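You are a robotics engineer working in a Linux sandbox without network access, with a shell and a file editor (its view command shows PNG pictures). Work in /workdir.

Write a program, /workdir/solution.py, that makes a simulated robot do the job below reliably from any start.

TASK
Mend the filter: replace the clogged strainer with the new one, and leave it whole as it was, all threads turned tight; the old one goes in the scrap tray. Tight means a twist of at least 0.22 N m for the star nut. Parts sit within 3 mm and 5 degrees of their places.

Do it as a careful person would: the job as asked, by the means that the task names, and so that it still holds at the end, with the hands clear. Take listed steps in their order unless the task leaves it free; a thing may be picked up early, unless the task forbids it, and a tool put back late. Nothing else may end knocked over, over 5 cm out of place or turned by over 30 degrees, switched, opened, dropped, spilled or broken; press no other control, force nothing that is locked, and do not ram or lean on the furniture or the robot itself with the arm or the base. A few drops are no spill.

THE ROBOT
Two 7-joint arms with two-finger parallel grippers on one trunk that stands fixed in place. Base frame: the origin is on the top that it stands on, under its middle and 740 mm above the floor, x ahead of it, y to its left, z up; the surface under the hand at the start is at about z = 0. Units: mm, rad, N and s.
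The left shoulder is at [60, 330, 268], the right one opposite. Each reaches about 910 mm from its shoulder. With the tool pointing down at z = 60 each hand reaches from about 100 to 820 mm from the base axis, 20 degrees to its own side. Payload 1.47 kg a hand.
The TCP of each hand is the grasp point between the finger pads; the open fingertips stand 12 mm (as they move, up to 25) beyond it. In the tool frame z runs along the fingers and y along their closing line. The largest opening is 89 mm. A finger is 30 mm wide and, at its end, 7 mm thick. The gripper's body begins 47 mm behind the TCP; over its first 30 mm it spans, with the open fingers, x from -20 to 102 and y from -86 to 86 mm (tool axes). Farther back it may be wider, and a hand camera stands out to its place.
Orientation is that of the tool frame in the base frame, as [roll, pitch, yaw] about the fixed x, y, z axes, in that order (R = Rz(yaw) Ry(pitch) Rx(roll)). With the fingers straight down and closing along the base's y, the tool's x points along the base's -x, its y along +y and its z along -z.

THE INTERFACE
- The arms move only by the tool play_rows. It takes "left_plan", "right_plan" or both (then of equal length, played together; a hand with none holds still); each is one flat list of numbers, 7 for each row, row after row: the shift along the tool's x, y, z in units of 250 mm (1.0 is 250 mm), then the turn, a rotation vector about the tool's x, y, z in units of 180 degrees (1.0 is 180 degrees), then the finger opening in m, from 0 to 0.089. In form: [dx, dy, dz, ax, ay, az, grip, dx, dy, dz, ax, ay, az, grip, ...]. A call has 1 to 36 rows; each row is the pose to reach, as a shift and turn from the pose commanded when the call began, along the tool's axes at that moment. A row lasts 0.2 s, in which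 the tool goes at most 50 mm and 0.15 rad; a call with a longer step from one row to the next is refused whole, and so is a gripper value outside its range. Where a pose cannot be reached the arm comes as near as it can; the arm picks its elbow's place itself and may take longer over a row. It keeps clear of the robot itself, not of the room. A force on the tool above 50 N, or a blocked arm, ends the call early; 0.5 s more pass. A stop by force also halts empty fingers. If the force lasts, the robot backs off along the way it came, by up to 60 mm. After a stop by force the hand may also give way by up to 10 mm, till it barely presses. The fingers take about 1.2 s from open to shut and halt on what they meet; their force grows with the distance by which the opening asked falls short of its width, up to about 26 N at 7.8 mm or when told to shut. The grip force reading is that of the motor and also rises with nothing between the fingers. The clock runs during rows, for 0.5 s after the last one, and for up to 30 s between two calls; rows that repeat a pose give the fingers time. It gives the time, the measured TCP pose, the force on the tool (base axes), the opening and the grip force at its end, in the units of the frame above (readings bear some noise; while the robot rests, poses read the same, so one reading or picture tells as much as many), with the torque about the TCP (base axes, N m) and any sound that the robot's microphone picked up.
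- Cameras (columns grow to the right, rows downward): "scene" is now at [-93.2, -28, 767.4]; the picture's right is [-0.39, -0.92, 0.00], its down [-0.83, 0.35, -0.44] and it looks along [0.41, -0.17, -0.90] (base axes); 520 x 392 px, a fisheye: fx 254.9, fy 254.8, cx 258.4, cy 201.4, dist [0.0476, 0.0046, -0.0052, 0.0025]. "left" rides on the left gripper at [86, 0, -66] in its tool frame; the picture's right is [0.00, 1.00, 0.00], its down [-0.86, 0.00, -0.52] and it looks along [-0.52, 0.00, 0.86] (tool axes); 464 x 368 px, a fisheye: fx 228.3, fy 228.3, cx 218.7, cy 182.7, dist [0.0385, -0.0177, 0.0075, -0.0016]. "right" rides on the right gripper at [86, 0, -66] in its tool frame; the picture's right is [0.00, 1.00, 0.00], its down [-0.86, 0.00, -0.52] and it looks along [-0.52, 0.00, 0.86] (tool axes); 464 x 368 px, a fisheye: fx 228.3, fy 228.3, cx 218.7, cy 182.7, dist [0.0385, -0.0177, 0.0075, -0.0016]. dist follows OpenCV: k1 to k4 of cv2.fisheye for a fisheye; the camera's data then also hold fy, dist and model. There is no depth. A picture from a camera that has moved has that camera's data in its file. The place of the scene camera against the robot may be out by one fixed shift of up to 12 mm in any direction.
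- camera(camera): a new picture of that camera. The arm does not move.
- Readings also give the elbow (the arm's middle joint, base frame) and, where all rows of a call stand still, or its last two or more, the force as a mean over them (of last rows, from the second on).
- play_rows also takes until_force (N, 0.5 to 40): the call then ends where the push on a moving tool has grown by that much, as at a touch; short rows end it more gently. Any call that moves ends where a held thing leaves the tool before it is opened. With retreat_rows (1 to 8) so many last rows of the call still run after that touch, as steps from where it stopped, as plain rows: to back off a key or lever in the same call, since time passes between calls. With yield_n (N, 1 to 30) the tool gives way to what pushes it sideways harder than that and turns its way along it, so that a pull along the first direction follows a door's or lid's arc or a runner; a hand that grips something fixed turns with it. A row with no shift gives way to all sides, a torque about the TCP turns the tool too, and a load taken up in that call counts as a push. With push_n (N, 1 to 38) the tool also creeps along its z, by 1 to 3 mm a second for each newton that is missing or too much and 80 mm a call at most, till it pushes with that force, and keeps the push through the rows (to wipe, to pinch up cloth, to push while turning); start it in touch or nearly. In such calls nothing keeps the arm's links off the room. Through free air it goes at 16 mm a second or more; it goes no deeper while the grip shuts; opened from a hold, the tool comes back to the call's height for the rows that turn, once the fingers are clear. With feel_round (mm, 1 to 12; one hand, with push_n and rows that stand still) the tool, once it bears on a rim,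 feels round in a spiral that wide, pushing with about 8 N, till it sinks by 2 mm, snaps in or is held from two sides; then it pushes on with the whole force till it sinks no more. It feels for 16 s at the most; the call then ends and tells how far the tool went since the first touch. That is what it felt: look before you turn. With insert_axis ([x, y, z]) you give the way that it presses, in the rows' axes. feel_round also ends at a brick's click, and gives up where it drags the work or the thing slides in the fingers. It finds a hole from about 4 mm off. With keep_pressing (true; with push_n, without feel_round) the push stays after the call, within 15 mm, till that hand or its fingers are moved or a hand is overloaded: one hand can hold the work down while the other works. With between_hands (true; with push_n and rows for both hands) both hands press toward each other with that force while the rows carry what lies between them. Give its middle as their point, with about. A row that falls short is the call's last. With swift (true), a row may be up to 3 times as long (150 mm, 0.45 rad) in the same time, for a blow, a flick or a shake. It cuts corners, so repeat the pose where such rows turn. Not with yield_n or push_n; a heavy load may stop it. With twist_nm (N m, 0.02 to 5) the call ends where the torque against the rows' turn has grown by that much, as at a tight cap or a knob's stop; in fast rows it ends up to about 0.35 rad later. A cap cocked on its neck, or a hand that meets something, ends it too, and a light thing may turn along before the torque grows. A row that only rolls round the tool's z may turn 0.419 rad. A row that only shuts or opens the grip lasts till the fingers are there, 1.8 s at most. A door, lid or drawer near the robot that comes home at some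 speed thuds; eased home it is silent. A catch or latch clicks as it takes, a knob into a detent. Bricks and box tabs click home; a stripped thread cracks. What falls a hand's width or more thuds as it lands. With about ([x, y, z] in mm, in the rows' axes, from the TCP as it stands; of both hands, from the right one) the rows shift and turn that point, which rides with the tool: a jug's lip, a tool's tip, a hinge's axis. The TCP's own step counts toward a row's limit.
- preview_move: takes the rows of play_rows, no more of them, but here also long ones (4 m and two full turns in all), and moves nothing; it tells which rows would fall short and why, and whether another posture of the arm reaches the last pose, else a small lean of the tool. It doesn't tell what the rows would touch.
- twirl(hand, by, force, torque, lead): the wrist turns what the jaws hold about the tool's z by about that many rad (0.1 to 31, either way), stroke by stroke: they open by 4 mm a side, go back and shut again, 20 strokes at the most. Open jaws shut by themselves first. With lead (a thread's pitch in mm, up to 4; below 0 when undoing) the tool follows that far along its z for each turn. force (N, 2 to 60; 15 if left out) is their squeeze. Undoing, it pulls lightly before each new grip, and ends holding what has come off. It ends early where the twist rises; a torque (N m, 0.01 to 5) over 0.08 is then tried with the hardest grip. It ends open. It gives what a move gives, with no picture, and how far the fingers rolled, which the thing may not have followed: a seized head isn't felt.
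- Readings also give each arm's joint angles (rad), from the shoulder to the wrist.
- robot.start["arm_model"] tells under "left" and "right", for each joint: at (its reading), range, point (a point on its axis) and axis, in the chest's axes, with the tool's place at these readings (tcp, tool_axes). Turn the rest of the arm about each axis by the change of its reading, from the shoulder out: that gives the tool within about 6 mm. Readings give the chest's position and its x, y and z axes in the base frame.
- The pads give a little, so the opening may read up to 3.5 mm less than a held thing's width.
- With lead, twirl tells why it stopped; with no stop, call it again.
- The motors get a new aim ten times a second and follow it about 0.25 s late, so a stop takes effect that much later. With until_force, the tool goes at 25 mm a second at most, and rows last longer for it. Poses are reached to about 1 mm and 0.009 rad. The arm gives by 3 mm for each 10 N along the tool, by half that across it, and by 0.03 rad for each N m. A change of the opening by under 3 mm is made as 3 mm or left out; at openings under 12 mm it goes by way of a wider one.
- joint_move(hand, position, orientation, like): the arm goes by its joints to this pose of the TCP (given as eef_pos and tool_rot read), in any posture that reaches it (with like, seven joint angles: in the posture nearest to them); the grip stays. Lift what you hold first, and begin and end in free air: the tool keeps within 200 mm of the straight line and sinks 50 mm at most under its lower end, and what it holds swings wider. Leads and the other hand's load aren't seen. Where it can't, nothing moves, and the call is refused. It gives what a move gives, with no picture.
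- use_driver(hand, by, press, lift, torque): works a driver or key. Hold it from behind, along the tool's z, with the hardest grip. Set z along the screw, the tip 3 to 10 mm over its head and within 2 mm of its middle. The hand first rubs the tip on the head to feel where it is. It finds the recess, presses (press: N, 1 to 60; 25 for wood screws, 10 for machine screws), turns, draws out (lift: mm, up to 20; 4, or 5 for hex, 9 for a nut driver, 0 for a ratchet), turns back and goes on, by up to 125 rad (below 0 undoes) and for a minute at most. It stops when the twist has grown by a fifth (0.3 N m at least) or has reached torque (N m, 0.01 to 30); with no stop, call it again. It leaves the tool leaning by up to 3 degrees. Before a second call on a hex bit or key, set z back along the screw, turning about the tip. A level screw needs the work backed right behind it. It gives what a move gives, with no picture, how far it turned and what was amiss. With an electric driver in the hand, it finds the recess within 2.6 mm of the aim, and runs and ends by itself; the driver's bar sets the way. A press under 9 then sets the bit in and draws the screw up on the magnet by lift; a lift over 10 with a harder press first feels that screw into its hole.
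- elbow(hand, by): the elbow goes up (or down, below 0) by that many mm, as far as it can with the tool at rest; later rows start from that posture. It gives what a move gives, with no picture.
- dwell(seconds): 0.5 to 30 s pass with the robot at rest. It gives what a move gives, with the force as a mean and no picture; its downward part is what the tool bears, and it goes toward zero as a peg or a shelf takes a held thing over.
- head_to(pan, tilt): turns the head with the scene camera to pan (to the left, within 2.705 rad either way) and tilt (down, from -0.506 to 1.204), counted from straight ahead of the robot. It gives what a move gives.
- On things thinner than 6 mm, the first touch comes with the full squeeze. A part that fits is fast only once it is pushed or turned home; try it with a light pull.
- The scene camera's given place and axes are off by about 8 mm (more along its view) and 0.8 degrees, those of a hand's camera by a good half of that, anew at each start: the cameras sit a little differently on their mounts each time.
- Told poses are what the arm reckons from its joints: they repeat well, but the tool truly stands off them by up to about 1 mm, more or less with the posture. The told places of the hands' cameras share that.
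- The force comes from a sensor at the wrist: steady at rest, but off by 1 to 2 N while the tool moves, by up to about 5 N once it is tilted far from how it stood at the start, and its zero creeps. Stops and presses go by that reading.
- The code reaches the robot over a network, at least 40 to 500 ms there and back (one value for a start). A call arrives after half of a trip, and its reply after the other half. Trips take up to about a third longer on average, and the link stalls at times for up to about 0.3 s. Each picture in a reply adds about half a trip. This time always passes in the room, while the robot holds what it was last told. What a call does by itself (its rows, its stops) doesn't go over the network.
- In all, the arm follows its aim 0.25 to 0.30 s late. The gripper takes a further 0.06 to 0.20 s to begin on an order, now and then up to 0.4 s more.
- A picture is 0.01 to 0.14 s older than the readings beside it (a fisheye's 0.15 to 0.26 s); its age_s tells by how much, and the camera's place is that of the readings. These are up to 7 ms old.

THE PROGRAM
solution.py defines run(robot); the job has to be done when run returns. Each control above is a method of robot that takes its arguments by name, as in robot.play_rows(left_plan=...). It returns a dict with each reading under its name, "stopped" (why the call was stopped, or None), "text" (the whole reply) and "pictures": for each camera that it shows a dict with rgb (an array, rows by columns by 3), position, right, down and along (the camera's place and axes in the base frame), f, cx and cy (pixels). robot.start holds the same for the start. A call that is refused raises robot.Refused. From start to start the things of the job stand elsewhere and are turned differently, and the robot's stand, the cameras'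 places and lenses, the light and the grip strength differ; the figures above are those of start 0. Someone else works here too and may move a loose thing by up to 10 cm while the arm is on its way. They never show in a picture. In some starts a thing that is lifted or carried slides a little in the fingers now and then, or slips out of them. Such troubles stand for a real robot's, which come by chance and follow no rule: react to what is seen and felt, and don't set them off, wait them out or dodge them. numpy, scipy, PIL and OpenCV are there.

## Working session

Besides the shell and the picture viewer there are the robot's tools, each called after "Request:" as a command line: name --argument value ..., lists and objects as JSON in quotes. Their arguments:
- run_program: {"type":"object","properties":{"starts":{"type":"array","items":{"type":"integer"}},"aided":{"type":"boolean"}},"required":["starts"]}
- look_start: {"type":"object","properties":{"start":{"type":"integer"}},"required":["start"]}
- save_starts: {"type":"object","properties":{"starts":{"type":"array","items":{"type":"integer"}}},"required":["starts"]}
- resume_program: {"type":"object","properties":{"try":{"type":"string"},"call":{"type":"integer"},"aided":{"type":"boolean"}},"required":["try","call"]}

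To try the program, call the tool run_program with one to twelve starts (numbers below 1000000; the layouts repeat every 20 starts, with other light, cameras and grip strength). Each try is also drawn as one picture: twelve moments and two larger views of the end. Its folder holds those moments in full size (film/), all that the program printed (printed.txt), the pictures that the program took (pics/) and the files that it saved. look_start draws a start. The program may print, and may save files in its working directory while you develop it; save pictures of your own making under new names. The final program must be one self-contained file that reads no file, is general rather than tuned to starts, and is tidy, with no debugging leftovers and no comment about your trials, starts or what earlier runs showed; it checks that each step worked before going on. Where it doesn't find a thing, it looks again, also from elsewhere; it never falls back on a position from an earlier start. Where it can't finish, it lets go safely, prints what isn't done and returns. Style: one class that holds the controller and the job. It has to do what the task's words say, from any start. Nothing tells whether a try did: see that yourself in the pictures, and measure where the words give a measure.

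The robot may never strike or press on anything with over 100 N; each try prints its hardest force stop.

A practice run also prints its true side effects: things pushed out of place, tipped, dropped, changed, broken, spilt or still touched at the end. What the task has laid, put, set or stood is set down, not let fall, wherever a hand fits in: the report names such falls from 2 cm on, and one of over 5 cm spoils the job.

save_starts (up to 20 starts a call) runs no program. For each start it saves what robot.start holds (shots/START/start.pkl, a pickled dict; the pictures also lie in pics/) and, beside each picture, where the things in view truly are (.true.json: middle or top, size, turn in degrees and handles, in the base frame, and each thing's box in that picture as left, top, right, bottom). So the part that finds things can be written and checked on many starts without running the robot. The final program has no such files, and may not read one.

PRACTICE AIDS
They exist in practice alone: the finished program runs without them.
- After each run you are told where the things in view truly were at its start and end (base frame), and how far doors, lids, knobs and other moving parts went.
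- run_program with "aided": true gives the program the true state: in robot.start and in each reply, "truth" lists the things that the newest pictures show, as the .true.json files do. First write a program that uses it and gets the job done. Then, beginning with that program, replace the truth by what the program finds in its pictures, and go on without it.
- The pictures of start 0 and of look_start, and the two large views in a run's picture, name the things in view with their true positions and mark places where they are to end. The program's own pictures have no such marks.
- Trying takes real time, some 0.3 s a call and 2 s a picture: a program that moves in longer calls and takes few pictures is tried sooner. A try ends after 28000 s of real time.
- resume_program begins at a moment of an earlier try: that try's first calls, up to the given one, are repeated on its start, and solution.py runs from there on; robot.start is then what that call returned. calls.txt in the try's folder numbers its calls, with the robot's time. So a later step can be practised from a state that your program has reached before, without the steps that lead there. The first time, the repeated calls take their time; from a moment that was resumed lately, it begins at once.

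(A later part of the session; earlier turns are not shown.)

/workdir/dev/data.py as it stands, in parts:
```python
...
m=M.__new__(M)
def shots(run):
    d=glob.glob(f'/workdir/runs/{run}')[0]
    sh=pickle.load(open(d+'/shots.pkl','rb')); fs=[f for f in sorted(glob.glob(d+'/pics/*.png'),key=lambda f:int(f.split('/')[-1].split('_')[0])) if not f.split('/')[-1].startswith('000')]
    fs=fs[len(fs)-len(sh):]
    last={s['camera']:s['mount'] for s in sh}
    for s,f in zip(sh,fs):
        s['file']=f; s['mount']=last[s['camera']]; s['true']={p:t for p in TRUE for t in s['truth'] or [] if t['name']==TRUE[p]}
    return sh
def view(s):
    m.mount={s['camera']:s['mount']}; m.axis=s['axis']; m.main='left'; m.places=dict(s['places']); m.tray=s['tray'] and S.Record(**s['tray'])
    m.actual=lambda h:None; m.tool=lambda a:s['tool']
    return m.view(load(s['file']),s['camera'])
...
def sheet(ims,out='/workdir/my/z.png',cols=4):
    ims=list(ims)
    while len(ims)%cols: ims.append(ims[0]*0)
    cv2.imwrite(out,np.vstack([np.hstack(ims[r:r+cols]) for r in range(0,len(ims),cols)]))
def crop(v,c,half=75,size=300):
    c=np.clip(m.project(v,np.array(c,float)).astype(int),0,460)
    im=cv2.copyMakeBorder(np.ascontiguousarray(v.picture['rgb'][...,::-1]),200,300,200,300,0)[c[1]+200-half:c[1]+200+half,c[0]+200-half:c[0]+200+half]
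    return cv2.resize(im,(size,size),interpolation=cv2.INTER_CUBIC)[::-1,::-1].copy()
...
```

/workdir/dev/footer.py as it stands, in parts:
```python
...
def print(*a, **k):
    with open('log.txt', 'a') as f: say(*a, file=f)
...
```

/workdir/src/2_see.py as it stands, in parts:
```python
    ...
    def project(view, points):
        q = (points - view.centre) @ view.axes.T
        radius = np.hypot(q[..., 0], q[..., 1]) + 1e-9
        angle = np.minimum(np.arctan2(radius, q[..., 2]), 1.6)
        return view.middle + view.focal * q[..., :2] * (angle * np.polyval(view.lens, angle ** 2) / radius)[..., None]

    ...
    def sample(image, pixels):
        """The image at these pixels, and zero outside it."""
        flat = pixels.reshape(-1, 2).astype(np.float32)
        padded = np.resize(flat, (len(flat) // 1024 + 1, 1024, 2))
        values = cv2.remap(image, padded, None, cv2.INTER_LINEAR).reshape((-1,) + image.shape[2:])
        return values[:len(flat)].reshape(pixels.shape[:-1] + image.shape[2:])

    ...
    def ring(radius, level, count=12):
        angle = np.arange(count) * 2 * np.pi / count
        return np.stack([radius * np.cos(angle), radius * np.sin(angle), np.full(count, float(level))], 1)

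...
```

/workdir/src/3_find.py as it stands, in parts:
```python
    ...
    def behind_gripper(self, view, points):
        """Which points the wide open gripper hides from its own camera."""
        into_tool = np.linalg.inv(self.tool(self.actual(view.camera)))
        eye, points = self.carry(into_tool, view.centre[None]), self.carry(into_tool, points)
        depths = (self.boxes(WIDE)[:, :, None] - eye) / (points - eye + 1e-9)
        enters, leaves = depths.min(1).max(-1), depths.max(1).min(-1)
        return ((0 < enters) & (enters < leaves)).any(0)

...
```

```bash
cd /workdir && cat src/4_job.py
```

```text
    # ---------------------------------------------------------------- taking and placing

    def in_hand(self, part, pose, aim):
        """A part's pose in the tool's frame. The new strainer's top is whichever end points away from the camera."""
        pose = np.linalg.inv(self.tool(aim)) @ pose
        turned = part == 'new' and pose[0, 2] > 0.7
        return pose @ self.pose([0, 0, -PARTS[part].height], [np.pi, 0, 0]) if turned else pose

    @staticmethod
    def slant(pose):
        """The lean of the tool that makes a part held in this pose stand or lie square on the bench."""
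        return (np.arctan2(-pose[0, 2], -pose[2, 2]) + np.pi / 4) % (np.pi / 2) - np.pi / 4

    def free_end(self, pose):
        """How far the top of a part held in this pose stands out from the pads."""
        return ((pose[:3, 3] - self.grid([-15, 15], [0], [-3, 24])) @ pose[:3, 2]).min()

    def can_offer(self, part, pose):
        """Whether the other hand can take a part that is held in this pose by its top."""
        return pose[2, 2] > -0.35 and pose[0, 2] < 0.35 and self.free_end(pose) > 21.5 - PARTS[part].brim

    def grasps(self, part, preferred):
        """Ways to take a part where it is now, as (cost, hand, aim). The pads always close square to its axis."""
        pose, shape, options = self.places[part], PARTS[part], []
        axis, stance = pose[:3, 2], self.stance(pose)
        levels = {UPRIGHT: [shape.grasp - 12], INVERTED: [12 - shape.height - shape.brim],
                  LYING: [shape.brim - 42, 42 - shape.brim - shape.height, -8, 8 - shape.height]}[stance]
        for hand in SIDE:
            facing = self.facing(hand, pose[:3, 3])[3]
            yaws = (facing if abs(axis[2]) > 0.99 else np.arctan2(axis[1], axis[0])) + np.arange(-18, 19) * np.pi / 6
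            for yaw in yaws[abs(yaws - facing) < 2 * np.pi]:
                across = axis[1] * np.cos(yaw) - axis[0] * np.sin(yaw)
                banks = [-np.arctan2(across * stance, abs(axis[2]))] if stance else [0, -0.3, 0.3] * int(abs(across) < 0.1)
                for bank, lean, level in self.grid(banks, (0, 0.27, -0.27, 0.55, -0.55), levels):
                    aim = np.array([*pose[:3, 3] + level * axis, yaw, lean, bank])
                    aim[:3] -= 12 * self.tool(aim)[:3, 2]
                    aim[2] = max(aim[2], 26.5 + 10 * abs(lean) + (shape.radius + 14) * abs(bank))
                    held = self.in_hand(part, pose, aim)
                    handy = part == 'old' or self.stance(held) == -UPRIGHT or self.can_offer(part, held)
                    cost = 8 * abs(lean) + 12 * abs(self.slant(held)) + 10 * abs(bank) + 0.6 * abs(yaw - facing)
                    cost += 3 * (hand != preferred) + 12 * (not handy) + 0.03 * abs(level + shape.height / 2)
                    options += [(cost, hand, aim)] * int(abs(bank) < 0.31)
        return options

    def pick(self, part, preferred):
        """Close in on a part, looking on the way, and lift it. Does nothing more if the part has been moved."""
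        shape, first = PARTS[part], self.places[part]
        opening = 2 * shape.radius + 18
        hand, aim = self.choose(self.grasps(part, preferred), self.hull(preferred, opening), part, 80)
        if hand is None:
            raise InterruptedError(f'no hand can get at the {shape.name}')
        offset = aim[:3] - self.middle(part, first)
        self.travel(hand, aim + 80 * UP, opening)
        for height in (80, 32 - shape.grasp, 0):
            if height < 80 and not self.move(hand, aim + height * UP, 4, until_force=5):
                raise InterruptedError(f'the fingers met something on the way down to the {shape.name}')
            if not self.watch(hand, part) or self.places[part][:3, 2] @ first[:3, 2] < 0.985:
                self.rise(hand, 80 - height)
                return
            aim[:2] = (self.middle(part, self.places[part]) + offset)[:2]
        seated, place = self.where(part) == 'filter', self.middle(part, self.places[part])[:2]
        if seated and part in ('nut', 'dome'):
            self.seats[part, hand] = place
        self.move(hand, aim)
        self.set_grip(hand, 0)
        if abs(self.readings[hand + '_finger_gap'] - 2 * shape.radius) > 5:
            raise InterruptedError(f'the fingers did not close on the {shape.name}')
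        self.take_hold(hand, part)
        if seated and part == 'nut':
            self.unscrew(hand)
        if np.linalg.norm(place - self.axis[hand]) < 30:
            self.draw_off(hand, part)
        else:
            self.rise(hand, 20, 10)

    def take_hold(self, hand, part):
        """Note how the part sits in the fingers while its pose is known, and what a free fit makes of that."""
        view, resting = self.look(hand), self.forget(part)
        found = self.refit(view, part, resting)
        if found.share > 0.45 and found.pose[:3, 2] @ resting[:3, 2] > 0.9:
            resting = found.pose
        pose = self.in_hand(part, resting, self.actual(hand))
        seen = self.fit_held(view, hand, part, pose)
        bias = np.zeros(6) if seen is None else np.append((pose - seen)[:3, 3], np.cross(seen[:3, 2], pose[:3, 2]))
        self.held = Record(hand=hand, part=part, pose=pose, bias=bias)

    def hand_over(self):
        """Turn a part that was picked up lying or upside down: the other hand takes it by its top in mid-air."""
        giver, part = self.held.hand, self.held.part
        taker, shape = self.other(giver), PARTS[part]
        back = np.array([0, 90 * SIDE[giver], 0, 0, 0, 0])
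        self.travel(giver, np.array([*MEETING, SIDE[giver] * 1.5 * np.pi, 0, 0]) + back)
        self.look_at_held()
        pose = self.held.pose
        if not self.can_offer(part, pose):
            return
        offer = np.array([*MEETING, self.aim[giver][3], np.arctan2(pose[0, 2], pose[2, 2]) + np.pi / 2, 0])
        offer[:3] -= self.tool(offer)[:3, :3] @ pose[:3, 3]
        brim = max(shape.brim, 25.5 - self.free_end(pose))
        take = np.array([*MEETING - [0, brim * SIDE[giver], 0], SIDE[taker] * np.pi / 2, -np.pi / 2, 0])
        self.move(giver, offer + back)
        self.follow(taker, take * [1, 1, 1, 1, 0, 1] - back, 2 * shape.radius + 26)
        self.move(taker, take - back)
        self.move(giver, offer, 15)
        self.move(taker, take - back / 2, 15)
        self.move(taker, take, 3, until_force=5)
        self.set_grip(taker, 0)
        taken = abs(self.readings[taker + '_finger_gap'] - 2 * shape.radius) < 5
        if taken:
            pose = np.linalg.inv(self.tool(self.actual(taker))) @ self.tool(self.actual(giver)) @ pose
            self.held = Record(hand=taker, part=part, pose=pose, bias=np.zeros(6))
        self.set_grip(giver if taken else taker, 2 * shape.radius + 26)
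        self.move(taker, take - back, 15)
        self.move(giver, offer + back)
        for hand in (giver, taker):
            self.move(hand, self.aim[hand] * [1, 1, 1, 1, 0, 1])
        if not taken:
            raise InterruptedError(f'the other hand missed the {shape.name}')

    def draw_off(self, hand, part):
        """Lift the held part clear of the rod."""
        if not self.rise(hand, ROD_TOP + 14 + PARTS[part].height / 2 - self.held_middle()[2], 5, until_force=10):
            raise InterruptedError(f'the {PARTS[part].name} caught on the rod')

    def carrying(self, middle, yaw):
        """The aim that holds the part square to the bench with its middle at this place."""
        aim = np.array([*middle, yaw, self.slant(self.held.pose), 0])
        aim[:3] -= self.tool(aim)[:3, :3] @ self.middle(self.held.part, self.held.pose)
        return aim

    def held_pose(self):
        return self.tool(self.actual(self.held.hand)) @ self.held.pose

    def held_middle(self):
        return self.middle(self.held.part, self.held_pose())

    def placings(self, middle, best=0):
        """Ways to hold the part at a place, as (cost, hand, aim), with yaws in sixths of a half turn from facing it."""
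        hand = self.held.hand
        yaw = self.facing(hand, middle)[3]
        return [(0.3 * abs(sixths - best), hand, self.carrying(middle, yaw + SIDE[hand] * sixths * np.pi / 6))
                for sixths in range(best - 2, 10)]

    def parking_spots(self, stance):
        """Roomy places on the bench for the held part, best first."""
        part = self.held.part
        free = cv2.distanceTransform((self.relief(0) == 0).astype(np.uint8), cv2.DIST_L2, 5) * CELL
        spots, room = self.grid(MAP_X[::4], MAP_Y[::4]), free[::4, ::4].ravel() - PARTS[part].radius
        cost = np.linalg.norm(spots - self.held_middle()[:2], axis=1)
        cost += 5 * np.maximum((65 if stance == UPRIGHT else 110) - room, 0)
        for hand in SIDE:
            cost += 2 * np.maximum(330 - self.polar(hand, spots)[0], 0)
        if self.where('old') != 'tray':
            lane = np.linspace(self.axis[self.main], self.tray.middle, 20)
            cost += 2 * np.maximum(70 - np.linalg.norm(spots[:, None] - lane, axis=2).min(1), 0)
        usable = (room > 25) & (spots[:, 0] > 130) & (spots[:, 0] < 450) & (abs(spots[:, 1]) < 450)
        return [np.append(spot, self.level(part, stance)) for spot in spots[usable][np.argsort(cost[usable])][:12]]

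    def put(self, goal):
        """Take the held part to its goal, or to a free place on the bench if this hold can't get it there."""
        hand, part, stance = self.held.hand, self.held.part, -self.stance(self.held.pose)
        if goal == 'filter' and stance == UPRIGHT and self.seat():
            return
        in_tray = np.append(self.tray.middle, TRAY_FLOOR + self.level(part, stance))
        hull = self.hull(hand, 2 * PARTS[part].radius + 16)
        for spot in [in_tray] * (goal == 'tray') + self.parking_spots(stance):
            _, aim = self.choose(self.placings(spot + [0, 0, 6]), hull, None, 30)
            if aim is not None:
                break
        else:
            raise RuntimeError(f'there is no place to set the {PARTS[part].name} down')
        self.travel(hand, aim + (55 if spot is in_tray else 20) * UP)
        view = self.look_at_held()
        if spot is in_tray and (not self.find_tray(view) or self.tray_depth(*spot[:2]) < 50):
            return
        self.move(hand, self.carrying(spot + [0, 0, 20], aim[3]), 15)
        self.move(hand, self.carrying(spot + [0, 0, 6], aim[3]), 4, until_force=3)
        self.move(hand, self.carrying(spot - [0, 0, 6], aim[3]), 1.5, until_force=3)
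        self.release(spot[2])

    def seat(self):
        """Lower the held part over the rod and let go once it is home. False if it won't go there in this hold."""
        hand, part = self.held.hand, self.held.part
        shape = PARTS[part]
        home = shape.seat - shape.height / 2 + (8 if part == 'nut' else 0)
        centre = self.seats.get((part, hand), self.axis[hand])
        above = np.append(centre, ROD_TOP + 8 + shape.height / 2)
        _, aim = self.choose(self.placings(above, 3 * (part == 'nut')), self.hull(hand), None, 10)
        if aim is None:
            return False
        self.travel(hand, aim + 6 * UP)
        for tries, offset in enumerate(np.vstack([np.zeros((2, 3)), self.ring(1.3, 0, 4), self.ring(2.4, 0, 8)])):
            self.look_at_held()
            self.move(hand, self.carrying(above + offset, aim[3]), 10)
            self.aim[hand] += 0.3 * (self.actual(hand) - self.aim[hand])
            near, deep = (self.carrying(offset + [*centre, z], aim[3]) for z in (min(home + 30, above[2]), home - 3))
            if self.move(hand, near, 4, until_force=4):
                self.move(hand, deep, 1.5, until_force=4)
            if self.held_middle()[2] > home + 1.5:
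                self.move(hand, deep, 1.5, until_force=5)
            self.look_at_held()
            if self.start_thread(hand, tries > 0) if part == 'nut' else self.held_middle()[2] < home + 3:
                self.release(home)
                return True
            self.draw_off(hand, part)
        return False

    def release(self, level):
        """Let go of the part, whose middle is at this level, draw back and look where it has ended."""
        hand, part = self.held.hand, self.held.part
        self.places[part] = self.pose([0, 0, level - self.held_middle()[2]]) @ self.held_pose()
        self.held = None
        self.set_grip(hand, 2 * PARTS[part].radius + 16)
        self.rise(hand, 45, 15)
        self.watch(hand, part)

    def transfer(self, part, goal, preferred):
        """Get a part to its goal, however often it has to be found and taken anew."""
        for _ in range(20):
            try:
                if not self.held:
                    for missing in [name for name in reversed(PARTS) if name not in self.places]:
                        self.search(missing)
                    if part not in self.places:
                        self.search(part)
                    if part not in self.places:
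                        raise RuntimeError(f'the {PARTS[part].name} is nowhere to be seen')
                    if self.where(part) == goal:
                        return
                    self.pick(part, preferred)
                elif goal != 'tray' and self.can_offer(part, self.held.pose):
                    self.hand_over()
                else:
                    self.put(goal)
            except InterruptedError as trouble:
                print(f'Trying again: {trouble}.')
                self.recover()
        raise RuntimeError(f'the {PARTS[part].name} would not go to the {goal}')

    def recover(self):
        """After a mishap, get empty hands clear, and trust no loose part to be where it was."""
        self.rest(2)
        for hand in SIDE:
            if not (self.is_home(hand) or self.held and self.held.hand == hand):
                self.set_grip(hand, max(self.grip[hand], 70))
                self.rise(hand, 40)
        for part in list(self.places):
            if self.where(part) not in ('filter', 'tray'):
                self.forget(part)

    # ---------------------------------------------------------------- the thread

    def turn(self, hand, angle, count, lift=0.0, tug=0.0, **limits):
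        """Roll the gripped nut by an angle, counter-clockwise from above, following its thread."""
        rows = np.linspace(0, angle, count + 1)[1:, None] * [0, 0, PITCH / (2 * np.pi), 1, 0, 0] + lift * UP
        return self.play(hand, self.aim[hand] + np.vstack([rows] + [rows[-1] + tug * UP] * 4 * (tug > 0)), **limits)

    def regrip(self, hand, yaw, height):
        """Let go of the nut, roll to a yaw and take it again, nearer to where the rod has been pulling the hand."""
        start, goal = self.aim[hand].copy(), self.aim[hand].copy()
        start[:3] = goal[:3] = *(start + 0.4 * (self.actual(hand) - start))[:2], height
        goal[3] = yaw
        rows = np.linspace(start, goal, int(abs(yaw - start[3]) / 0.4) + 2)
        grips = [self.grip[hand]] + [50] * (len(rows) + 1) + [0] * 3
        self.play(hand, [start, *rows] + [goal] * 4, grips)

    def stroke_yaws(self, hand):
        yaw = self.facing(hand, (*self.axis[hand], 0))[3]
        return sorted((yaw, yaw + SIDE[hand] * STROKE))

    def unscrew(self, hand):
        """Undo the gripped nut stroke by stroke, pulling lightly, till it comes away in the fingers."""
        low, high = self.stroke_yaws(hand)
        height, slack = self.aim[hand][2], self.force(hand)[2]
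        for _ in range(16):
            angle = high - self.aim[hand][3]
            self.turn(hand, angle, int(angle / 0.4) + 1, lift=1.0, tug=1.5)
            if slack - self.force(hand)[2] < 3 and self.rise(hand, 6, 1, until_force=4):
                return
            height += PITCH * angle / (2 * np.pi)
            self.regrip(hand, low, height)
        self.held = None
        raise RuntimeError('the star nut does not come off')

    def start_thread(self, hand, feel):
        """Turn the held nut a little way on, if need be after feeling for the rod. True if it then bears a pull."""
        if feel:
            down = -self.tool(self.aim[hand])[2, :3]
            self.readings = self.robot.play_rows(**self.plan(hand, [self.aim[hand]] * 2, 0), push_n=6, feel_round=4,
                                                 insert_axis=down.tolist())
            self.aim[hand] = self.actual(hand)
            self.check_hold(hand)
        lift = self.carrying(self.held_middle(), self.aim[hand][3])
        yaws = self.aim[hand][3] - np.linspace(0.1, 0.8, 8)
        rows = [self.carrying(self.held_middle() - [0, 0, 1], yaw) + self.aim[hand] - lift for yaw in yaws]
        self.play(hand, rows)
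        return not self.rise(hand, 8, 1, until_force=5)

    def wring(self, hand):
        """Turn the snug nut on in small steps till it is well tight or the pads slip. Returns the mean torque."""
        torques = []
        while len(torques) < 45 and (len(torques) < 20 or np.mean(torques[-20:]) < TIGHT + 0.12):
            self.turn(hand, -0.03, 1)
            torques.append(self.readings[hand + '_torque'][2])
        return np.mean(torques[-20:])

    def tighten(self):
        """Run the nut down the rod and turn it tight."""
        hand, shape = self.main, PARTS['nut']
        low, high = self.stroke_yaws(hand)
        height, torques = self.places['nut'][2, 3] + shape.grasp, [0]
        aim = np.array([*self.axis[hand], height, low if hand == 'left' else high, 0, 0])
        self.travel(hand, aim + 36 * UP, 56)
        self.move(hand, aim, 4, until_force=5)
        for _ in range(16):
            self.regrip(hand, high, height)
            if not self.turn(hand, -STROKE, 11, lift=-0.5, twist_nm=0.15):
                self.regrip(hand, high, height)
                torques.append(self.wring(hand))
                if max(torques) > TIGHT + 0.04 or sum(torque > 0.1 for torque in torques) > 2:
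                    break
            height = max(height - PITCH * STROKE / (2 * np.pi), shape.seat + shape.grasp)
        self.set_grip(hand, 56)
        self.rise(hand, 45, 15)
        self.places['nut'][2, 3] = shape.seat
        self.watch(hand, 'nut')
        if self.where('nut') != 'filter' or max(torques) < TIGHT:
            raise RuntimeError(f'the star nut holds only {max(torques):.2f} N m')

    # ---------------------------------------------------------------- the job

    def survey(self):
        """Find the filter, the tray and the new strainer."""
        for hand in SIDE:
            self.unwind(hand)
        for pan, tilt in ((0.1, 1.1), (-0.3, 1.0), (0.4, 1.0)):
            self.readings = self.robot.head_to(pan=pan, tilt=tilt)
            scene = self.look('scene')
            if self.find_tray(scene) and self.find_filter(scene):
                break
            for hand in SIDE:
                self.withdraw(hand)
        else:
            raise RuntimeError('the filter and the tray were not both found')
        self.find_tray(scene)
        for part in ('nut', 'dome', 'old'):
            self.places[part] = self.pose([*self.axis[self.main], PARTS[part].seat])
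        poses = self.pose(self.grid(np.arange(40, 560, 3), np.arange(-500, 500, 3), [PARTS['new'].height]))
        score = self.colour_match(scene, PARTS['new'], poses)
        if score.max() > 0.4:
            self.last_seen['new'] = poses[score.argmax(), :2, 3]

    def scrap(self):
        self.transfer('old', 'tray', 'left' if self.tray.middle[1] > 0 else 'right')

    def clear_away(self):
        """Set down whatever is still held, and take the hands away."""
        try:
            if self.held:
                self.put('bench')
            for hand in SIDE:
                if not self.is_home(hand):
                    self.set_grip(hand, max(self.grip[hand], 60))
                    self.withdraw(hand)
        except (RuntimeError, InterruptedError, self.robot.Refused) as trouble:
            print(f'The hands are not clear: {trouble}.')

    def mend(self):
        steps = [('find the parts', self.survey),
                 ('take the star nut off', lambda: self.transfer('nut', 'bench', self.main)),
                 ('take the dome off', lambda: self.transfer('dome', 'bench', self.main)),
                 ('scrap the clogged strainer', self.scrap),
                 ('fit the new strainer', lambda: self.transfer('new', 'filter', self.main)),
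                 ('put the dome back', lambda: self.transfer('dome', 'filter', self.main)),
                 ('put the star nut back', lambda: self.transfer('nut', 'filter', self.main)),
                 ('tighten the star nut', self.tighten)]
        try:
            while steps:
                steps[0][1]()
                steps.pop(0)
            print('The filter is mended.')
        except (RuntimeError, InterruptedError, self.robot.Refused) as trouble:
            print(f"Gave up because {trouble}. Not done: {', '.join(name for name, _ in steps)}.")
        self.clear_away()


def run(robot):
    FilterMender(robot).mend()
```

```bash
cd /workdir && cat dev/build.sh dev/footer.py dev/x2.py dev/x4.py dev/data.py dev/sub.py dev/lg.sh; ls runs | tail -40; nproc; free -g
```

```text
#!/bin/bash
# dev/build.sh [final|N] [state.pkl]: join the sources into solution.py, with the development footer unless "final"
cd /workdir
cat src/[0-9]_*.py > solution.py
if [ "$1" != final ]; then python3 - "${1:-1}" "$2" >> solution.py <<'P'
import sys,zlib,base64
s=open('dev/footer.py').read().replace('VERBOSE = 1\n',f'VERBOSE = {sys.argv[1]}\n')
if sys.argv[2]: s=s.replace("STATE = ''","STATE = %r"%base64.b64encode(zlib.compress(open(sys.argv[2],'rb').read())).decode())
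print(s,end='')
P
fi
python3 -m py_compile solution.py && wc -l solution.py


# ======== development only
import traceback, time, pickle
TRUE = {'nut': 'star nut', 'dome': 'filter dome', 'new': 'strainer', 'old': 'clogged strainer'}
np.set_printoptions(precision=2, suppress=True, linewidth=200)


class Spy:
    def __init__(s, robot):
        s.r = robot; s.start = robot.start; s.Refused = robot.Refused; s.n = 0; s.truth = robot.start.get('truth'); s.t = 0
    def __getattr__(s, name):
        def call(**kw):
            s.n += 1
            if s.n > CAP: raise KeyError('cap')
            r = getattr(s.r, name)(**kw)
            if r.get('truth'): s.truth = r['truth']
            s.t = r.get('t', s.t)
            if name == 'preview_move' and 'fall short' in r['text'] and VERBOSE > 1: print('      preview', r['text'][:130])
            extra = r['text'].split('head pan')[-1].split('\n')[1:] if name != 'preview_move' else []
            extra = [e for e in extra if e.strip() and not e.startswith(('truth', 'left_', 'right_', 'chest'))] if name != 'camera' else []
            extra = [e for e in extra if e != r.get('stopped')]
            why = (r.get('stopped') or '')
            usual = 'as much as was asked' in why
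            if extra or (why and (VERBOSE > 1 or not usual)):
                print(f'   #{s.n} t={s.t} stopped:', why[:50 if usual else 200], '|', ' / '.join(extra)[:200])
            return r
        return call


VERBOSE = 1
CAP = 1300
say = print
def print(*a, **k):
    with open('log.txt', 'a') as f: say(*a, file=f)
STATE = ''


def tilt_of(pose):
    return round(float(np.degrees(np.arccos(np.clip(pose[2, 2], -1, 1)))), 1)


class Dev(FilterMender):
    def true(s, part):
        for t in s.robot.truth or []:
            if t['name'] == TRUE.get(part, part): return '(%d %d %d t%d y%d)' % (*t['centre'], t['tilt'], t['yaw'])
    def log(s, *a):
        print(f'#{s.robot.n} t={s.robot.t:.0f}', *a)
    def mid(s, part, pose):
        return s.carry(pose, np.array([[0, 0, -PARTS[part].height / 2]]))[0]
    def look(s, camera):
        v = super().look(camera)
        s.shots.append(dict(n=s.robot.n, camera=camera, truth=s.robot.truth, mount=s.mount[camera].copy(), held=s.held and dict(vars(s.held)),
                            tool=None if camera == 'scene' else s.tool(s.actual(camera)), places=dict(s.places), axis=dict(s.axis), tray=s.tray and dict(vars(s.tray))))
        return v
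    def best_pose(s, view, part, *a, **k):
        f = super().best_pose(view, part, *a, **k); s.fits.append((round(float(f.share), 2), round(float(f.colour), 2))); return f
    def took(s):
        f, s.fits = s.fits, []; return f
    def calibrate(s, hand, top):
        v = super().calibrate(hand, top); s.log('calibrate', hand, 'from', top, len(v), 'mount', s.mount[hand] * [1, 1, 1, 1e3, 1e3, 1e3], 'axis', s.axis.get(hand), s.took()); return v
    def survey(s):
        if s.skip: return
        super().survey(); s.log('survey tray', s.tray.middle, 'new', s.last_seen.get('new'), s.true('new'), s.true('nut'))
        cv2.imwrite('relief.png', s.relief(0)[::-1, ::-1].clip(0, 255).astype(np.uint8))
    def watch(s, hand, part):
        near = s.places[part]; ok = super().watch(hand, part); fits = s.took(); p = s.places.get(part); s.shots[-1].update(part=part, found=p, near=near)
        s.log('  watch', part, hand[0], *([None] if p is None else (s.mid(part, p), tilt_of(p))), max(fits), 'true', s.true(part)); return ok
    def spot(s, views, part):
        f = super().spot(views, part); s.took(); s.shots[-1].update(part=part, spot=True, bare=np.packbits(s.bare))
        s.log('  spot', part, views[-1].camera[0], [(s.mid(part, x.pose).round().tolist(), round(tilt_of(x.pose)), round(float(x.share), 2), round(float(x.colour), 2)) for x in f[:3]], 'true', s.true(part)); return f
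    def start_thread(s, hand, feel):
        r = super().start_thread(hand, feel); s.log('  thread', feel, r, s.true('nut')); return r
    def choose(s, *a, **k):
        r = super().choose(*a, **k); s.log('  choose', *r); return r
    def show_held(s, tag):
        h = s.held; p = s.tool(s.actual(h.hand)) @ h.pose
        s.log('  ' + tag, h.part, h.pose[:3, 3], np.degrees(h.pose[:2, 2]), 'mid', s.mid(h.part, p), 'true', s.true(h.part), 'gap', s.readings[h.hand + '_finger_gap'], s.readings[h.hand + '_grasp_force'], 'F', s.force(h.hand), s.took())
    def take_hold(s, *a):
        super().take_hold(*a); s.show_held('hold'); s.log('    bias', s.held.bias * [1, 1, 1, 57, 57, 57])
    def look_at_held(s):
        v = super().look_at_held(); s.show_held('held'); return v
    def transfer(s, *a):
        s.stage += 1
        if s.stage < s.skip: return
        s.log('TRANSFER', *a); s.snap(); return super().transfer(*a)
    def snap(s):
        pickle.dump({k: v for k, v in vars(s).items() if k not in ('robot', 'shots', 'fits', 'readings', 'skip', 'rng', 'dropped')}, open(f'state_{s.robot.n}.pkl', 'wb'))
    def tighten(s):
        s.stage += 1; s.log('TIGHTEN'); s.snap(); return super().tighten()
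    def regrip(s, hand, *a):
        if VERBOSE > 1: s.log('    regrip', s.actual(hand), s.force(hand), s.readings[hand + '_torque'], s.true('nut'))
        return super().regrip(hand, *a)
    def unscrew(s, hand):
        super().unscrew(hand); s.log('  unscrewed', s.true('nut'))
    def turn(s, hand, *a, **k):
        r = super().turn(hand, *a, **k); s.turns.append([*s.readings[hand + '_torque'], s.actual(hand)[3], *[t['yaw'] for t in s.robot.truth or [] if t['name'] == 'star nut']]); return r
    def wring(s, hand):
        s.turns = []; a = s.true('nut'); t = super().wring(hand); s.log('  wring %.3f' % t, len(s.turns), a, s.true('nut'), s.readings[hand + '_grasp_force'])
        pickle.dump(s.turns, open(f'wring_{s.robot.n}.pkl', 'wb')); return t
    def hand_over(s):
        s.log('  HAND OVER'); super().hand_over(); s.show_held('handed')
    def search(s, part):
        s.log('  search', part); super().search(part); s.searches = getattr(s, 'searches', 0) + 1
        if s.searches > 30: raise KeyError('searches')
    def recover(s, *a):
        s.log('RECOVER', {p: s.true(p) for p in PARTS}); r = super().recover(*a); s.log('   then', {p: s.true(p) for p in PARTS}); return r


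def run(robot):
    job = Dev(Spy(robot)); job.fits = []; job.shots = []; job.turns = []; job.stage = job.skip = 0
    if STATE:
        vars(job).update(pickle.loads(__import__('zlib').decompress(__import__('base64').b64decode(STATE)))); job.skip, job.stage = job.stage, 0
    try:
        job.trial() if hasattr(job, 'trial') else job.mend()
    except Exception:
        print(traceback.format_exc()); say(traceback.format_exc()[-200:])
    job.log('END', {p: job.true(p) for p in PARTS})
    pickle.dump(job.shots, open('shots.pkl', 'wb'))


import random
def play(s, hand, aims, grips=None, **limits):
    aims = np.array(aims)
    if not hasattr(s, 'rng'): s.rng = random.Random(int(s.robot.start['left_eef_pos'][2] * 10) + SEED); s.dropped = set()
    if s.held and s.held.hand == hand and not limits and len(aims) > 2 and s.stage not in s.dropped and abs(aims[-1] - s.aim[hand])[:2].max() > 40 and aims[-1, 2] < 280 and s.stage in STAGES:
        s.dropped.add(s.stage)
        way = np.linalg.norm(aims[:, :2] - s.aim[hand][:2], axis=1)
        k = min(int(np.searchsorted(way, s.rng.uniform(0, min(way[-1] - 30, 170)))), len(aims) - 2)
        g = np.full(len(aims), float(s.grip[hand])); g[k:] = WIDE; part = s.held.part; s.held = None
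        FilterMender.play(s, hand, aims[:k + 3], g[:k + 3]); s.last_seen[part] = s.actual(hand)[:2]
        s.log('  INJECTED DROP', part, aims[k]); raise InterruptedError('drop')
    return FilterMender.play(s, hand, aims, grips, **limits)
Dev.play = play
SEED = 0
STAGES = (1, 2, 3, 4, 5, 6)


import random
def trial(s):
    rng = random.Random(int(s.robot.start['left_eef_pos'][2] * 10)); s.survey(); s.search('new'); hand = s.main
    def truth(part): return [t for t in s.robot.truth if t['name'] == TRUE[part]][0]
    for part in ('nut', 'dome', 'old', 'new'):
        for _ in range(3):
            if part not in s.places: s.search(part)
            s.pick(part, hand)
            if s.held: break
        h = s.held.hand; a = rng.uniform(0, 6.28); r = rng.uniform(*{'nut': (5, 50), 'dome': (18, 55)}.get(part, (12, 50)))
        mid = np.array([*s.axis[h] + r * np.array([np.cos(a), np.sin(a)]), ROD_TOP + 14 + PARTS[part].height / 2])
        s.travel(h, s.carrying(mid, s.facing(h, mid)[3] + 0.3)); s.held = None; s.set_grip(h, WIDE); s.rest(2); s.rise(h, 50)
        s.look('scene'); s.shots[-1].update(case=part, bare=np.packbits(s.bare))
        for turn in (0, 1.3, 2.6, 3.9, 5.2):
            yaw = s.facing(hand, mid)[3] + turn
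            aim = np.array([*s.axis[hand] - 50 * np.array([np.cos(yaw), np.sin(yaw)]), 230, yaw, 0, 0])
            aim[2] -= min(s.clearance(aim, s.hull(hand, WIDE), s.relief(15)) - 10, 0)
            if s.reaches(hand, aim):
                s.travel(hand, aim, WIDE); s.look(hand); s.shots[-1].update(case=part)
        s.look('scene'); s.shots[-1].update(case=part)
        try: t = truth(part)
        except IndexError: s.log('CASE', part, 'gone'); continue
        s.log('CASE', part, round(r), s.true(part), 'off', np.array(t['centre'][:2]) - s.axis[hand])
        if np.linalg.norm(t['centre'][:2] - s.axis[hand]) < 35 and t['centre'][2] > 50: break
        s.places[part] = s.pose(np.array(t['centre']) + [0, 0, PARTS[part].height / 2]); s.places[part][2, 2] = 1
Dev.trial = trial
import sys,glob,pickle,json,numpy as np,cv2,importlib.util,types
sys.path.insert(0,'/workdir/dev')
from geo import load
ns={}
exec(''.join(open(f).read() for f in sorted(glob.glob('/workdir/src/[0-9]_*.py'))),ns)
S=types.SimpleNamespace(**ns); M=S.FilterMender; PARTS=S.PARTS
np.set_printoptions(precision=2,suppress=True,linewidth=200)
TRUE={'nut':'star nut','dome':'filter dome','new':'strainer','old':'clogged strainer'}
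m=M.__new__(M)
def shots(run):
    d=glob.glob(f'/workdir/runs/{run}')[0]
    sh=pickle.load(open(d+'/shots.pkl','rb')); fs=[f for f in sorted(glob.glob(d+'/pics/*.png'),key=lambda f:int(f.split('/')[-1].split('_')[0])) if not f.split('/')[-1].startswith('000')]
    fs=fs[len(fs)-len(sh):]
    last={s['camera']:s['mount'] for s in sh}
    for s,f in zip(sh,fs):
        s['file']=f; s['mount']=last[s['camera']]; s['true']={p:t for p in TRUE for t in s['truth'] or [] if t['name']==TRUE[p]}
    return sh
def view(s):
    m.mount={s['camera']:s['mount']}; m.axis=s['axis']; m.main='left'; m.places=dict(s['places']); m.tray=s['tray'] and S.Record(**s['tray'])
    m.actual=lambda h:None; m.tool=lambda a:s['tool']
    return m.view(load(s['file']),s['camera'])
def draw(v,part,pose,Sc=3,half=75,label=''):
    pts,px,n,off,w=m.nearest_edges(v,part,pose,2.5)
    c=(px.min(0)+px.max(0))/2; x0,y0=np.clip(c-half,-190,400).astype(int)
    im=cv2.copyMakeBorder(np.ascontiguousarray(v.picture['rgb'][...,::-1]),200,300,200,300,0)[y0+200:y0+200+2*half,x0+200:x0+200+2*half]
    im=cv2.resize((255*(im/255.)**0.75).astype(np.uint8),None,fx=Sc,fy=Sc,interpolation=cv2.INTER_CUBIC)
    for p,o,ww in zip(px,off,w):
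        q=((p-[x0,y0]+0.5)*Sc-0.5)*16
        cv2.circle(im,(int(q[0]),int(q[1])),16,(0,255,0) if abs(o)<1 and ww>0.5 else (0,0,255),-1,cv2.LINE_AA,4)
    im=im[::-1,::-1].copy(); cv2.putText(im,label,(3,14),0,0.45,(0,255,255),1); return im
def sheet(ims,out='/workdir/my/z.png',cols=4):
    ims=list(ims)
    while len(ims)%cols: ims.append(ims[0]*0)
    cv2.imwrite(out,np.vstack([np.hstack(ims[r:r+cols]) for r in range(0,len(ims),cols)]))
def crop(v,c,half=75,size=300):
    c=np.clip(m.project(v,np.array(c,float)).astype(int),0,460)
    im=cv2.copyMakeBorder(np.ascontiguousarray(v.picture['rgb'][...,::-1]),200,300,200,300,0)[c[1]+200-half:c[1]+200+half,c[0]+200-half:c[0]+200+half]
    return cv2.resize(im,(size,size),interpolation=cv2.INTER_CUBIC)[::-1,::-1].copy()
def whole(v,size=300):
    return cv2.resize(np.ascontiguousarray(v.picture['rgb'][...,::-1]),(size,size),interpolation=cv2.INTER_AREA)[::-1,::-1].copy()
def sub(f,a,b,n=1):
    f='/workdir/'+f; s=open(f).read(); assert a in s,(f,a); open(f,'w').write(s.replace(a,b) if n==0 else s.replace(a,b,n))
#!/bin/bash
# dev/lg.sh run [from] [count]: compact log
grep -v "  bias\|stopped in row.*force on the to" /workdir/runs/$1/log.txt | sed 's/  */ /g; s/\[ /[/g; s/ \]/]/g' | cut -c1-${W:-125} | tail -n +${2:-1} | head -${3:-60}
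015_start0
016_start0
016_start1
017_start0
017_start1
017_start2
017_start3
018_start3
019_start1
020_start1
021_start1
022_start1
023_start3
023_start4
023_start5
023_start6
024_start10
024_start11
024_start12
024_start3
024_start4
024_start5
024_start6
024_start7
024_start8
024_start9
025_start6
026_start6
027_start13
027_start14
028_start15
028_start16
028_start17
028_start18
028_start19
028_start20
028_start21
028_start22
028_start23
028_start24
2
               total        used        free      shared  buff/cache   available
Mem:               3           0           3           0           0           3
Swap:              0           0           0
```

```bash
cd /workdir && cat dev/t11.py; ls dev old; ls runs/028_start17 runs/028_start17/* | head -80; diff <(sed -n '/def spot/,/def fit_held/p' old/src_024/3_find.py) /dev/null | head -120
```

```text
from data import *
ims=[]
for run,part in (('028_start16','dome'),('028_start17','dome'),('028_start23','nut'),('028_start15','dome'),('028_start18','new')):
    sh=[s for s in shots(run) if s.get('case')==part and s['camera']!='scene']; c=[s['true'][part]['centre'] for s in sh if part in s['true']][-1]
    print(run,len(sh)); row=[crop(view(s),c,70,200) for s in sh]; ims+=row[:5]+[row[0]*0]*(5-len(row))
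sheet(ims,cols=5)
dev:
base.py
base2.py
build.sh
cal0.npy
data.py
e1.py
e10.py
e2.py
e3.py
e4.py
e5.py
e6.py
e7.py
e8.py
e9.py
feat.py
footer.py
geo.py
lg.sh
mont.py
sub.py
t1.py
t10.py
t11.py
t2.py
t3.py
t4.py
t5.py
t6.py
t7.py
t8.py
t9.py
tscene.py
tsee.py
x1.py
x2.py
x3.py
x4.py
zoom.py

old:
src_024
runs/028_start17/calls.txt
runs/028_start17/film.png
runs/028_start17/log.txt
runs/028_start17/printed.txt
runs/028_start17/relief.png
runs/028_start17/shots.pkl
runs/028_start17/solution.py

runs/028_start17:
calls.txt
film
film.png
log.txt
pics
printed.txt
relief.png
shots.pkl
solution.py

runs/028_start17/film:
00_0s.png
01_32s.png
02_68s.png
03_94s.png
04_114s.png
05_138s.png
06_162s.png
07_195s.png
08_288s.png
09_335s.png
10_372s.png
11_392s.png

runs/028_start17/pics:
000_left.json
000_left.png
000_right.json
000_right.png
000_scene.json
000_scene.png
011_scene.json
011_scene.png
015_left.json
015_left.png
020_left.json
020_left.png
024_left.json
024_left.png
029_left.json
029_left.png
034_left.json
034_left.png
038_left.json
038_left.png
043_left.json
043_left.png
049_right.json
049_right.png
054_right.json
054_right.png
059_right.json
059_right.png
063_right.json
063_right.png
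068_right.json
068_right.png
073_right.json
073_right.png
077_right.json
077_right.png
083_scene.json
083_scene.png
085_left.json
085_left.png
090_scene.json
090_scene.png
092_left.json
092_left.png
097_scene.json
097_scene.png
1,91d0
<     def spot(self, view, part):
<         """The likeliest fit of a part that may be anywhere, on the rod or on the bench, and any way up."""
<         shape = PARTS[part]
<         on_rod = np.append(self.axis[self.main], shape.seat) + self.grid(*[np.arange(-3, 4)] * 2, range(30))
<         fits = [self.best_pose(view, part, self.pose(on_rod), (3, 3, 10, 0.03, 0.03))]
<         for stance in shape.marks:
<             fits += [self.refit(view, part, pose) for pose in self.candidates(view, part, stance)]
<         return max(fits, key=lambda fit: fit.score)
< 
<     def behind_gripper(self, view, points):
<         """Which points the wide open gripper hides from its own camera."""
<         into_tool = np.linalg.inv(self.tool(self.actual(view.camera)))
<         eye, points = self.carry(into_tool, view.centre[None]), self.carry(into_tool, points)
<         depths = (self.boxes(WIDE)[:, :, None] - eye) / (points - eye + 1e-9)
<         enters, leaves = depths.min(1).max(-1), depths.max(1).min(-1)
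<         return ((0 < enters) & (enters < leaves)).any(0)
< 
<     def candidates(self, view, part, stance):
<         """A few rough poses, apart from each other and from the other parts, that suit the colours in the view."""
<         shape, step = PARTS[part], 3 if stance != LYING or part == 'nut' else 4
<         level = shape.radius if stance == LYING else shape.height / 2
<         middles = self.grid(np.arange(-60, 620, step), np.arange(-560, 560, step), [level])
<         middles[:, 2] += TRAY_FLOOR * (self.tray_depth(*middles.T[:2]) > 0)
<         possible = (np.linalg.norm(middles - view.centre, axis=1) < 450) & ~self.behind_gripper(view, middles)
<         if stance != UPRIGHT:
<             possible &= self.bare[(*self.cell(middles), 0)] | (self.tray_depth(*middles.T[:2]) > 0)
<         for other in self.places:
<             possible &= np.linalg.norm((middles - self.middle(other, self.places[other]))[:, :2], axis=1) > 30
<         middles, ground = middles[possible], view.colours['ground']
<         beside = self.sample(ground, self.project(view, middles[:, None] + self.ring(shape.radius + 12, 0))).mean(1)
<         middles = middles[(self.sample(1 - ground, self.project(view, middles)) > 0.3) & (beside > 0.25)]
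<         if not len(middles):
<             return []
<         headings = np.arange(24) * np.pi / 12 if stance == LYING else [0]
<         turns = Rotation.from_euler('ZY', self.grid(headings, [(stance - 1) * np.pi / 2])).as_rotvec()
<         poses = self.centred(part, middles, turns)
<         colour = self.colour_match(view, shape, poses)
<         keep = np.argsort(-colour)[:4000]
<         poses = poses[keep]
<         score, found = colour[keep] + self.edge_match(view, part, poses), []
<         while len(found) < 3 and score.max() > 0.4:
<             found.append(poses[score.argmax()])
<             score[np.linalg.norm(poses[:, :3, 3] - found[-1][:3, 3], axis=1) < 15] = 0
<         return found
< 
<     def sight(self, hand, part, near=None):
<         """The fit of a part in a new picture of a hand's camera, near a pose or anywhere, if the picture shows it."""
<         view = self.look(hand)
<         self.note_bench(view)
<         found = self.spot(view, part) if near is None else self.refit(view, part, near)
<         return found if found.share > 0.45 and found.colour > 0.4 else None
< 
<     def watch(self, hand, part):
<         """Bring a part's pose up to date. If it isn't where it was, it is taken off the map and the result is False."""
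<         found = self.sight(hand, part, self.forget(part))
<         if found:
<             self.places[part] = found.pose
<         return bool(found)
< 
<     def forget(self, part):
<         """Take a part off the map, and return the pose that it had there."""
<         if part in self.places:
<             self.last_seen[part] = self.places[part][:2, 3]
<         return self.places.pop(part, None)
< 
<     def search(self, part):
<         """Look for a part from above, first where it was last and then all over the bench, till it is plain to see."""
<         hint, finds = self.last_seen.get(part, self.axis[self.main]), []
<         stops = [(x, y) for x in (220, 350, 480) for y in (100, 280, -100, -280)]
<         stops += [(120, 100), (120, -100), (330, 470), (330, -470)]
<         for stop in [hint + [30, 0]] + sorted(np.array(stops), key=lambda stop: np.linalg.norm(stop - hint)):
<             hand = self.hover(stop)
<             found = hand and self.sight(hand, part)
<             if found and found.share > 0.55:
<                 finds.append(found)
<                 if found.score > 1.08:
<                     break
<         if finds:
<             self.places[part] = max(finds, key=lambda found: found.score).pose
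< 
<     def hover(self, place):
<         """Bring a hand's camera over a place. Returns that hand, or None if neither gets there."""
<         for hand in sorted(SIDE, key=lambda hand: abs(self.polar(hand, place)[0] - 380)):
<             aim = self.facing(hand, (*place, 220))
<             aim[2] -= min(self.clearance(aim, self.hull(hand), self.relief(15)) - 10, 0)
<             if self.reaches(hand, aim):
<                 self.travel(hand, aim, WIDE)
<                 return hand
<         return None
< 
<     def fit_held(self, view, hand, part, near):
```

```bash
cd /workdir && W=170 dev/lg.sh 028_start17 1 22; W=170 dev/lg.sh 028_start20 3 10;  W=170 dev/lg.sh 028_start24 3 10; cat dev/geo.py | head -20
```

```text
#37 t=39 calibrate left from [280. 208. 148.] 7 mount [-0.78 -2.33 -0.99 -6.47 -0.21 -5.9] axis [289.19 200.3] [(0.88, 0.7), (0.87, 0.75), (0.88, 0.76), (0.77, 0.81), (0.
#66 t=70 calibrate right from [289.19 200.3 148.] 7 mount [2.95 -0.03 -0.3 7.52 6.89 8.57] axis [289.39 200.1] [(0.89, 0.8), (0.89, 0.8), (0.88, 0.75), (0.77, 0.86), (0.8
#66 t=70 survey tray [330. -154.] new [202. 367.] (204 370 36 t0 y-50) (290 200 139 t0 y-90)
#66 t=70 search new
#73 t=80 spot new l [] true (204 370 36 t0 y-50)
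#79 t=88 spot new l [] true (204 370 36 t0 y-50)
#85 t=95 spot new l [] true (204 370 36 t0 y-50)
#91 t=103 spot new l [] true (204 370 36 t0 y-50)
#97 t=109 spot new l [] true (204 370 36 t0 y-50)
#103 t=116 spot new l [] true (204 370 36 t0 y-50)
#110 t=124 spot new l [] true (204 370 36 t0 y-50)
#117 t=132 spot new l [] true (204 370 36 t0 y-50)
#124 t=140 spot new l [] true (204 370 36 t0 y-50)
#131 t=148 spot new l [] true (204 370 36 t0 y-50)
#137 t=153 spot new l [] true (204 370 36 t0 y-50)
#144 t=164 spot new r [] true (204 370 36 t0 y-50)
#150 t=170 spot new r [] true (204 370 36 t0 y-50)
#156 t=177 spot new r [] true (204 370 36 t0 y-50)
#162 t=182 spot new r [] true (204 370 36 t0 y-50)
#168 t=189 spot new r [] true (204 370 36 t0 y-50)
#174 t=196 spot new r [] true (204 370 36 t0 y-50)
#176 t=199 choose left [289.19 200.3 157. 0. 0. -0.]
#67 t=67 survey tray [268. -297.] new [106. 133.] (101 130 36 t0 y-90) (240 50 139 t0 y-90)
#67 t=67 search new
#73 t=76 spot new r [([101.0, 130.0, 36.0], 0, 0.7, 1.0)] true (101 130 36 t0 y-90)
#77 t=82 watch new r None (0.61, 0.09) true (101 130 36 t0 y-90)
#83 t=87 spot new r [] true (101 130 36 t0 y-90)
#89 t=94 spot new r [] true (101 130 36 t0 y-90)
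#95 t=102 spot new r [([102.0, 131.0, 36.0], 0, 0.79, 0.85), ([102.0, 131.0, 36.0], 0, 0.78, 0.85)] true (101 130 36 t0 y-90)
#101 t=110 spot new r [] true (101 130 36 t0 y-90)
#108 t=120 spot new l [] true (101 130 36 t0 y-90)
#114 t=128 spot new l [([102.0, 131.0, 36.0], 0, 0.77, 0.6)] true (101 130 36 t0 y-90)
#66 t=70 survey tray [322. -298.] new [157. 220.] (151 225 36 t0 y145) (290 50 139 t0 y-90)
#66 t=70 search new
#72 t=80 spot new r [([152.0, 224.0, 36.0], 0, 0.86, 1.0)] true (151 225 36 t0 y145)
#81 t=92 spot new l [([151.0, 224.0, 36.0], 0, 0.96, 1.0)] true (151 225 36 t0 y145)
#87 t=100 spot new l [([151.0, 224.0, 36.0], 0, 0.81, 1.0)] true (151 225 36 t0 y145)
#93 t=107 spot new l [] true (151 225 36 t0 y145)
#99 t=114 spot new l [] true (151 225 36 t0 y145)
#105 t=120 spot new l [] true (151 225 36 t0 y145)
#111 t=128 spot new l [] true (151 225 36 t0 y145)
#117 t=137 spot new l [] true (151 225 36 t0 y145)
import numpy as np, cv2, pickle, json, glob
from scipy.spatial.transform import Rotation as Rot
from scipy.optimize import least_squares
def load(f):
    p=json.load(open(f[:-4]+'.json')); p['rgb']=cv2.imread(f)[...,::-1].copy(); return p
def frame(p,cal=None):
    A=np.array([p['right'],p['down'],p['along']],float); c=np.array(p['position'],float)
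    if cal is not None:
        c=c+cal[:3]@A; A=Rot.from_rotvec(cal[3:]).as_matrix()@A
    return c,A
def proj(p,X,cal=None):
    c,A=frame(p,cal); q=(np.asarray(X,float)-c)@A.T
    r=np.hypot(q[...,0],q[...,1])+1e-9; th=np.arctan2(r,q[...,2]); k=p['dist']; t2=th*th
    s=th*(1+t2*(k[0]+t2*(k[1]+t2*(k[2]+t2*k[3]))))/r
    return np.stack([p['cx']+p['f']*s*q[...,0],p['cy']+p['fy']*s*q[...,1]],-1)
def plan(p,c,half,res,cal=None,img=None):
    g=np.arange(-half,half+res/2,res); X=np.stack(np.broadcast_arrays(c[0]-g[:,None],c[1]-g[None,:],c[2]),-1)
    uv=proj(p,X,cal).astype(np.float32)
    return cv2.remap(p['rgb'] if img is None else img,uv[...,0],uv[...,1],cv2.INTER_CUBIC),X
```

```bash
cd /workdir/dev && cat > t12.py <<'E'
from data import *
sh=shots('028_start17'); ims=[]
k=[i for i,s in enumerate(sh) if s.get('spot')][:3]
for i in k:
    for s in (sh[i-1],sh[i]):
        v=view(s); c=np.array([204,370,36.])
        g=cv2.erode(v.colours['ground'],np.ones((7,7),np.uint8))
        print(s['camera'],m.project(v,c),'eroded',m.sample(g,m.project(v,c[None])),'ground',m.sample(v.colours['ground'],m.project(v,c[None])), s['camera']!='scene' and m.behind_gripper(v,c[None]),
          m.sample(v.colours['ground'],m.project(v,c+m.ring(31,0))).mean())
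        ims.append(crop(v,c,50,200))
sheet(ims,cols=6)
E
python3 t12.py
```

```text
scene [154.68 216.27] eroded [0.] ground [0.] False 0.601528
left [235.22 120.71] eroded [0.] ground [0.] [ True] 0.7738463
scene [154.68 216.27] eroded [0.] ground [0.] False 0.60193735
left [295.07 134.34] eroded [0.] ground [0.] [ True] 0.66737556
scene [154.68 216.27] eroded [0.] ground [0.] False 0.600883
left [251.48  -3.09] eroded [0.] ground [0.] [ True] 0.5
```

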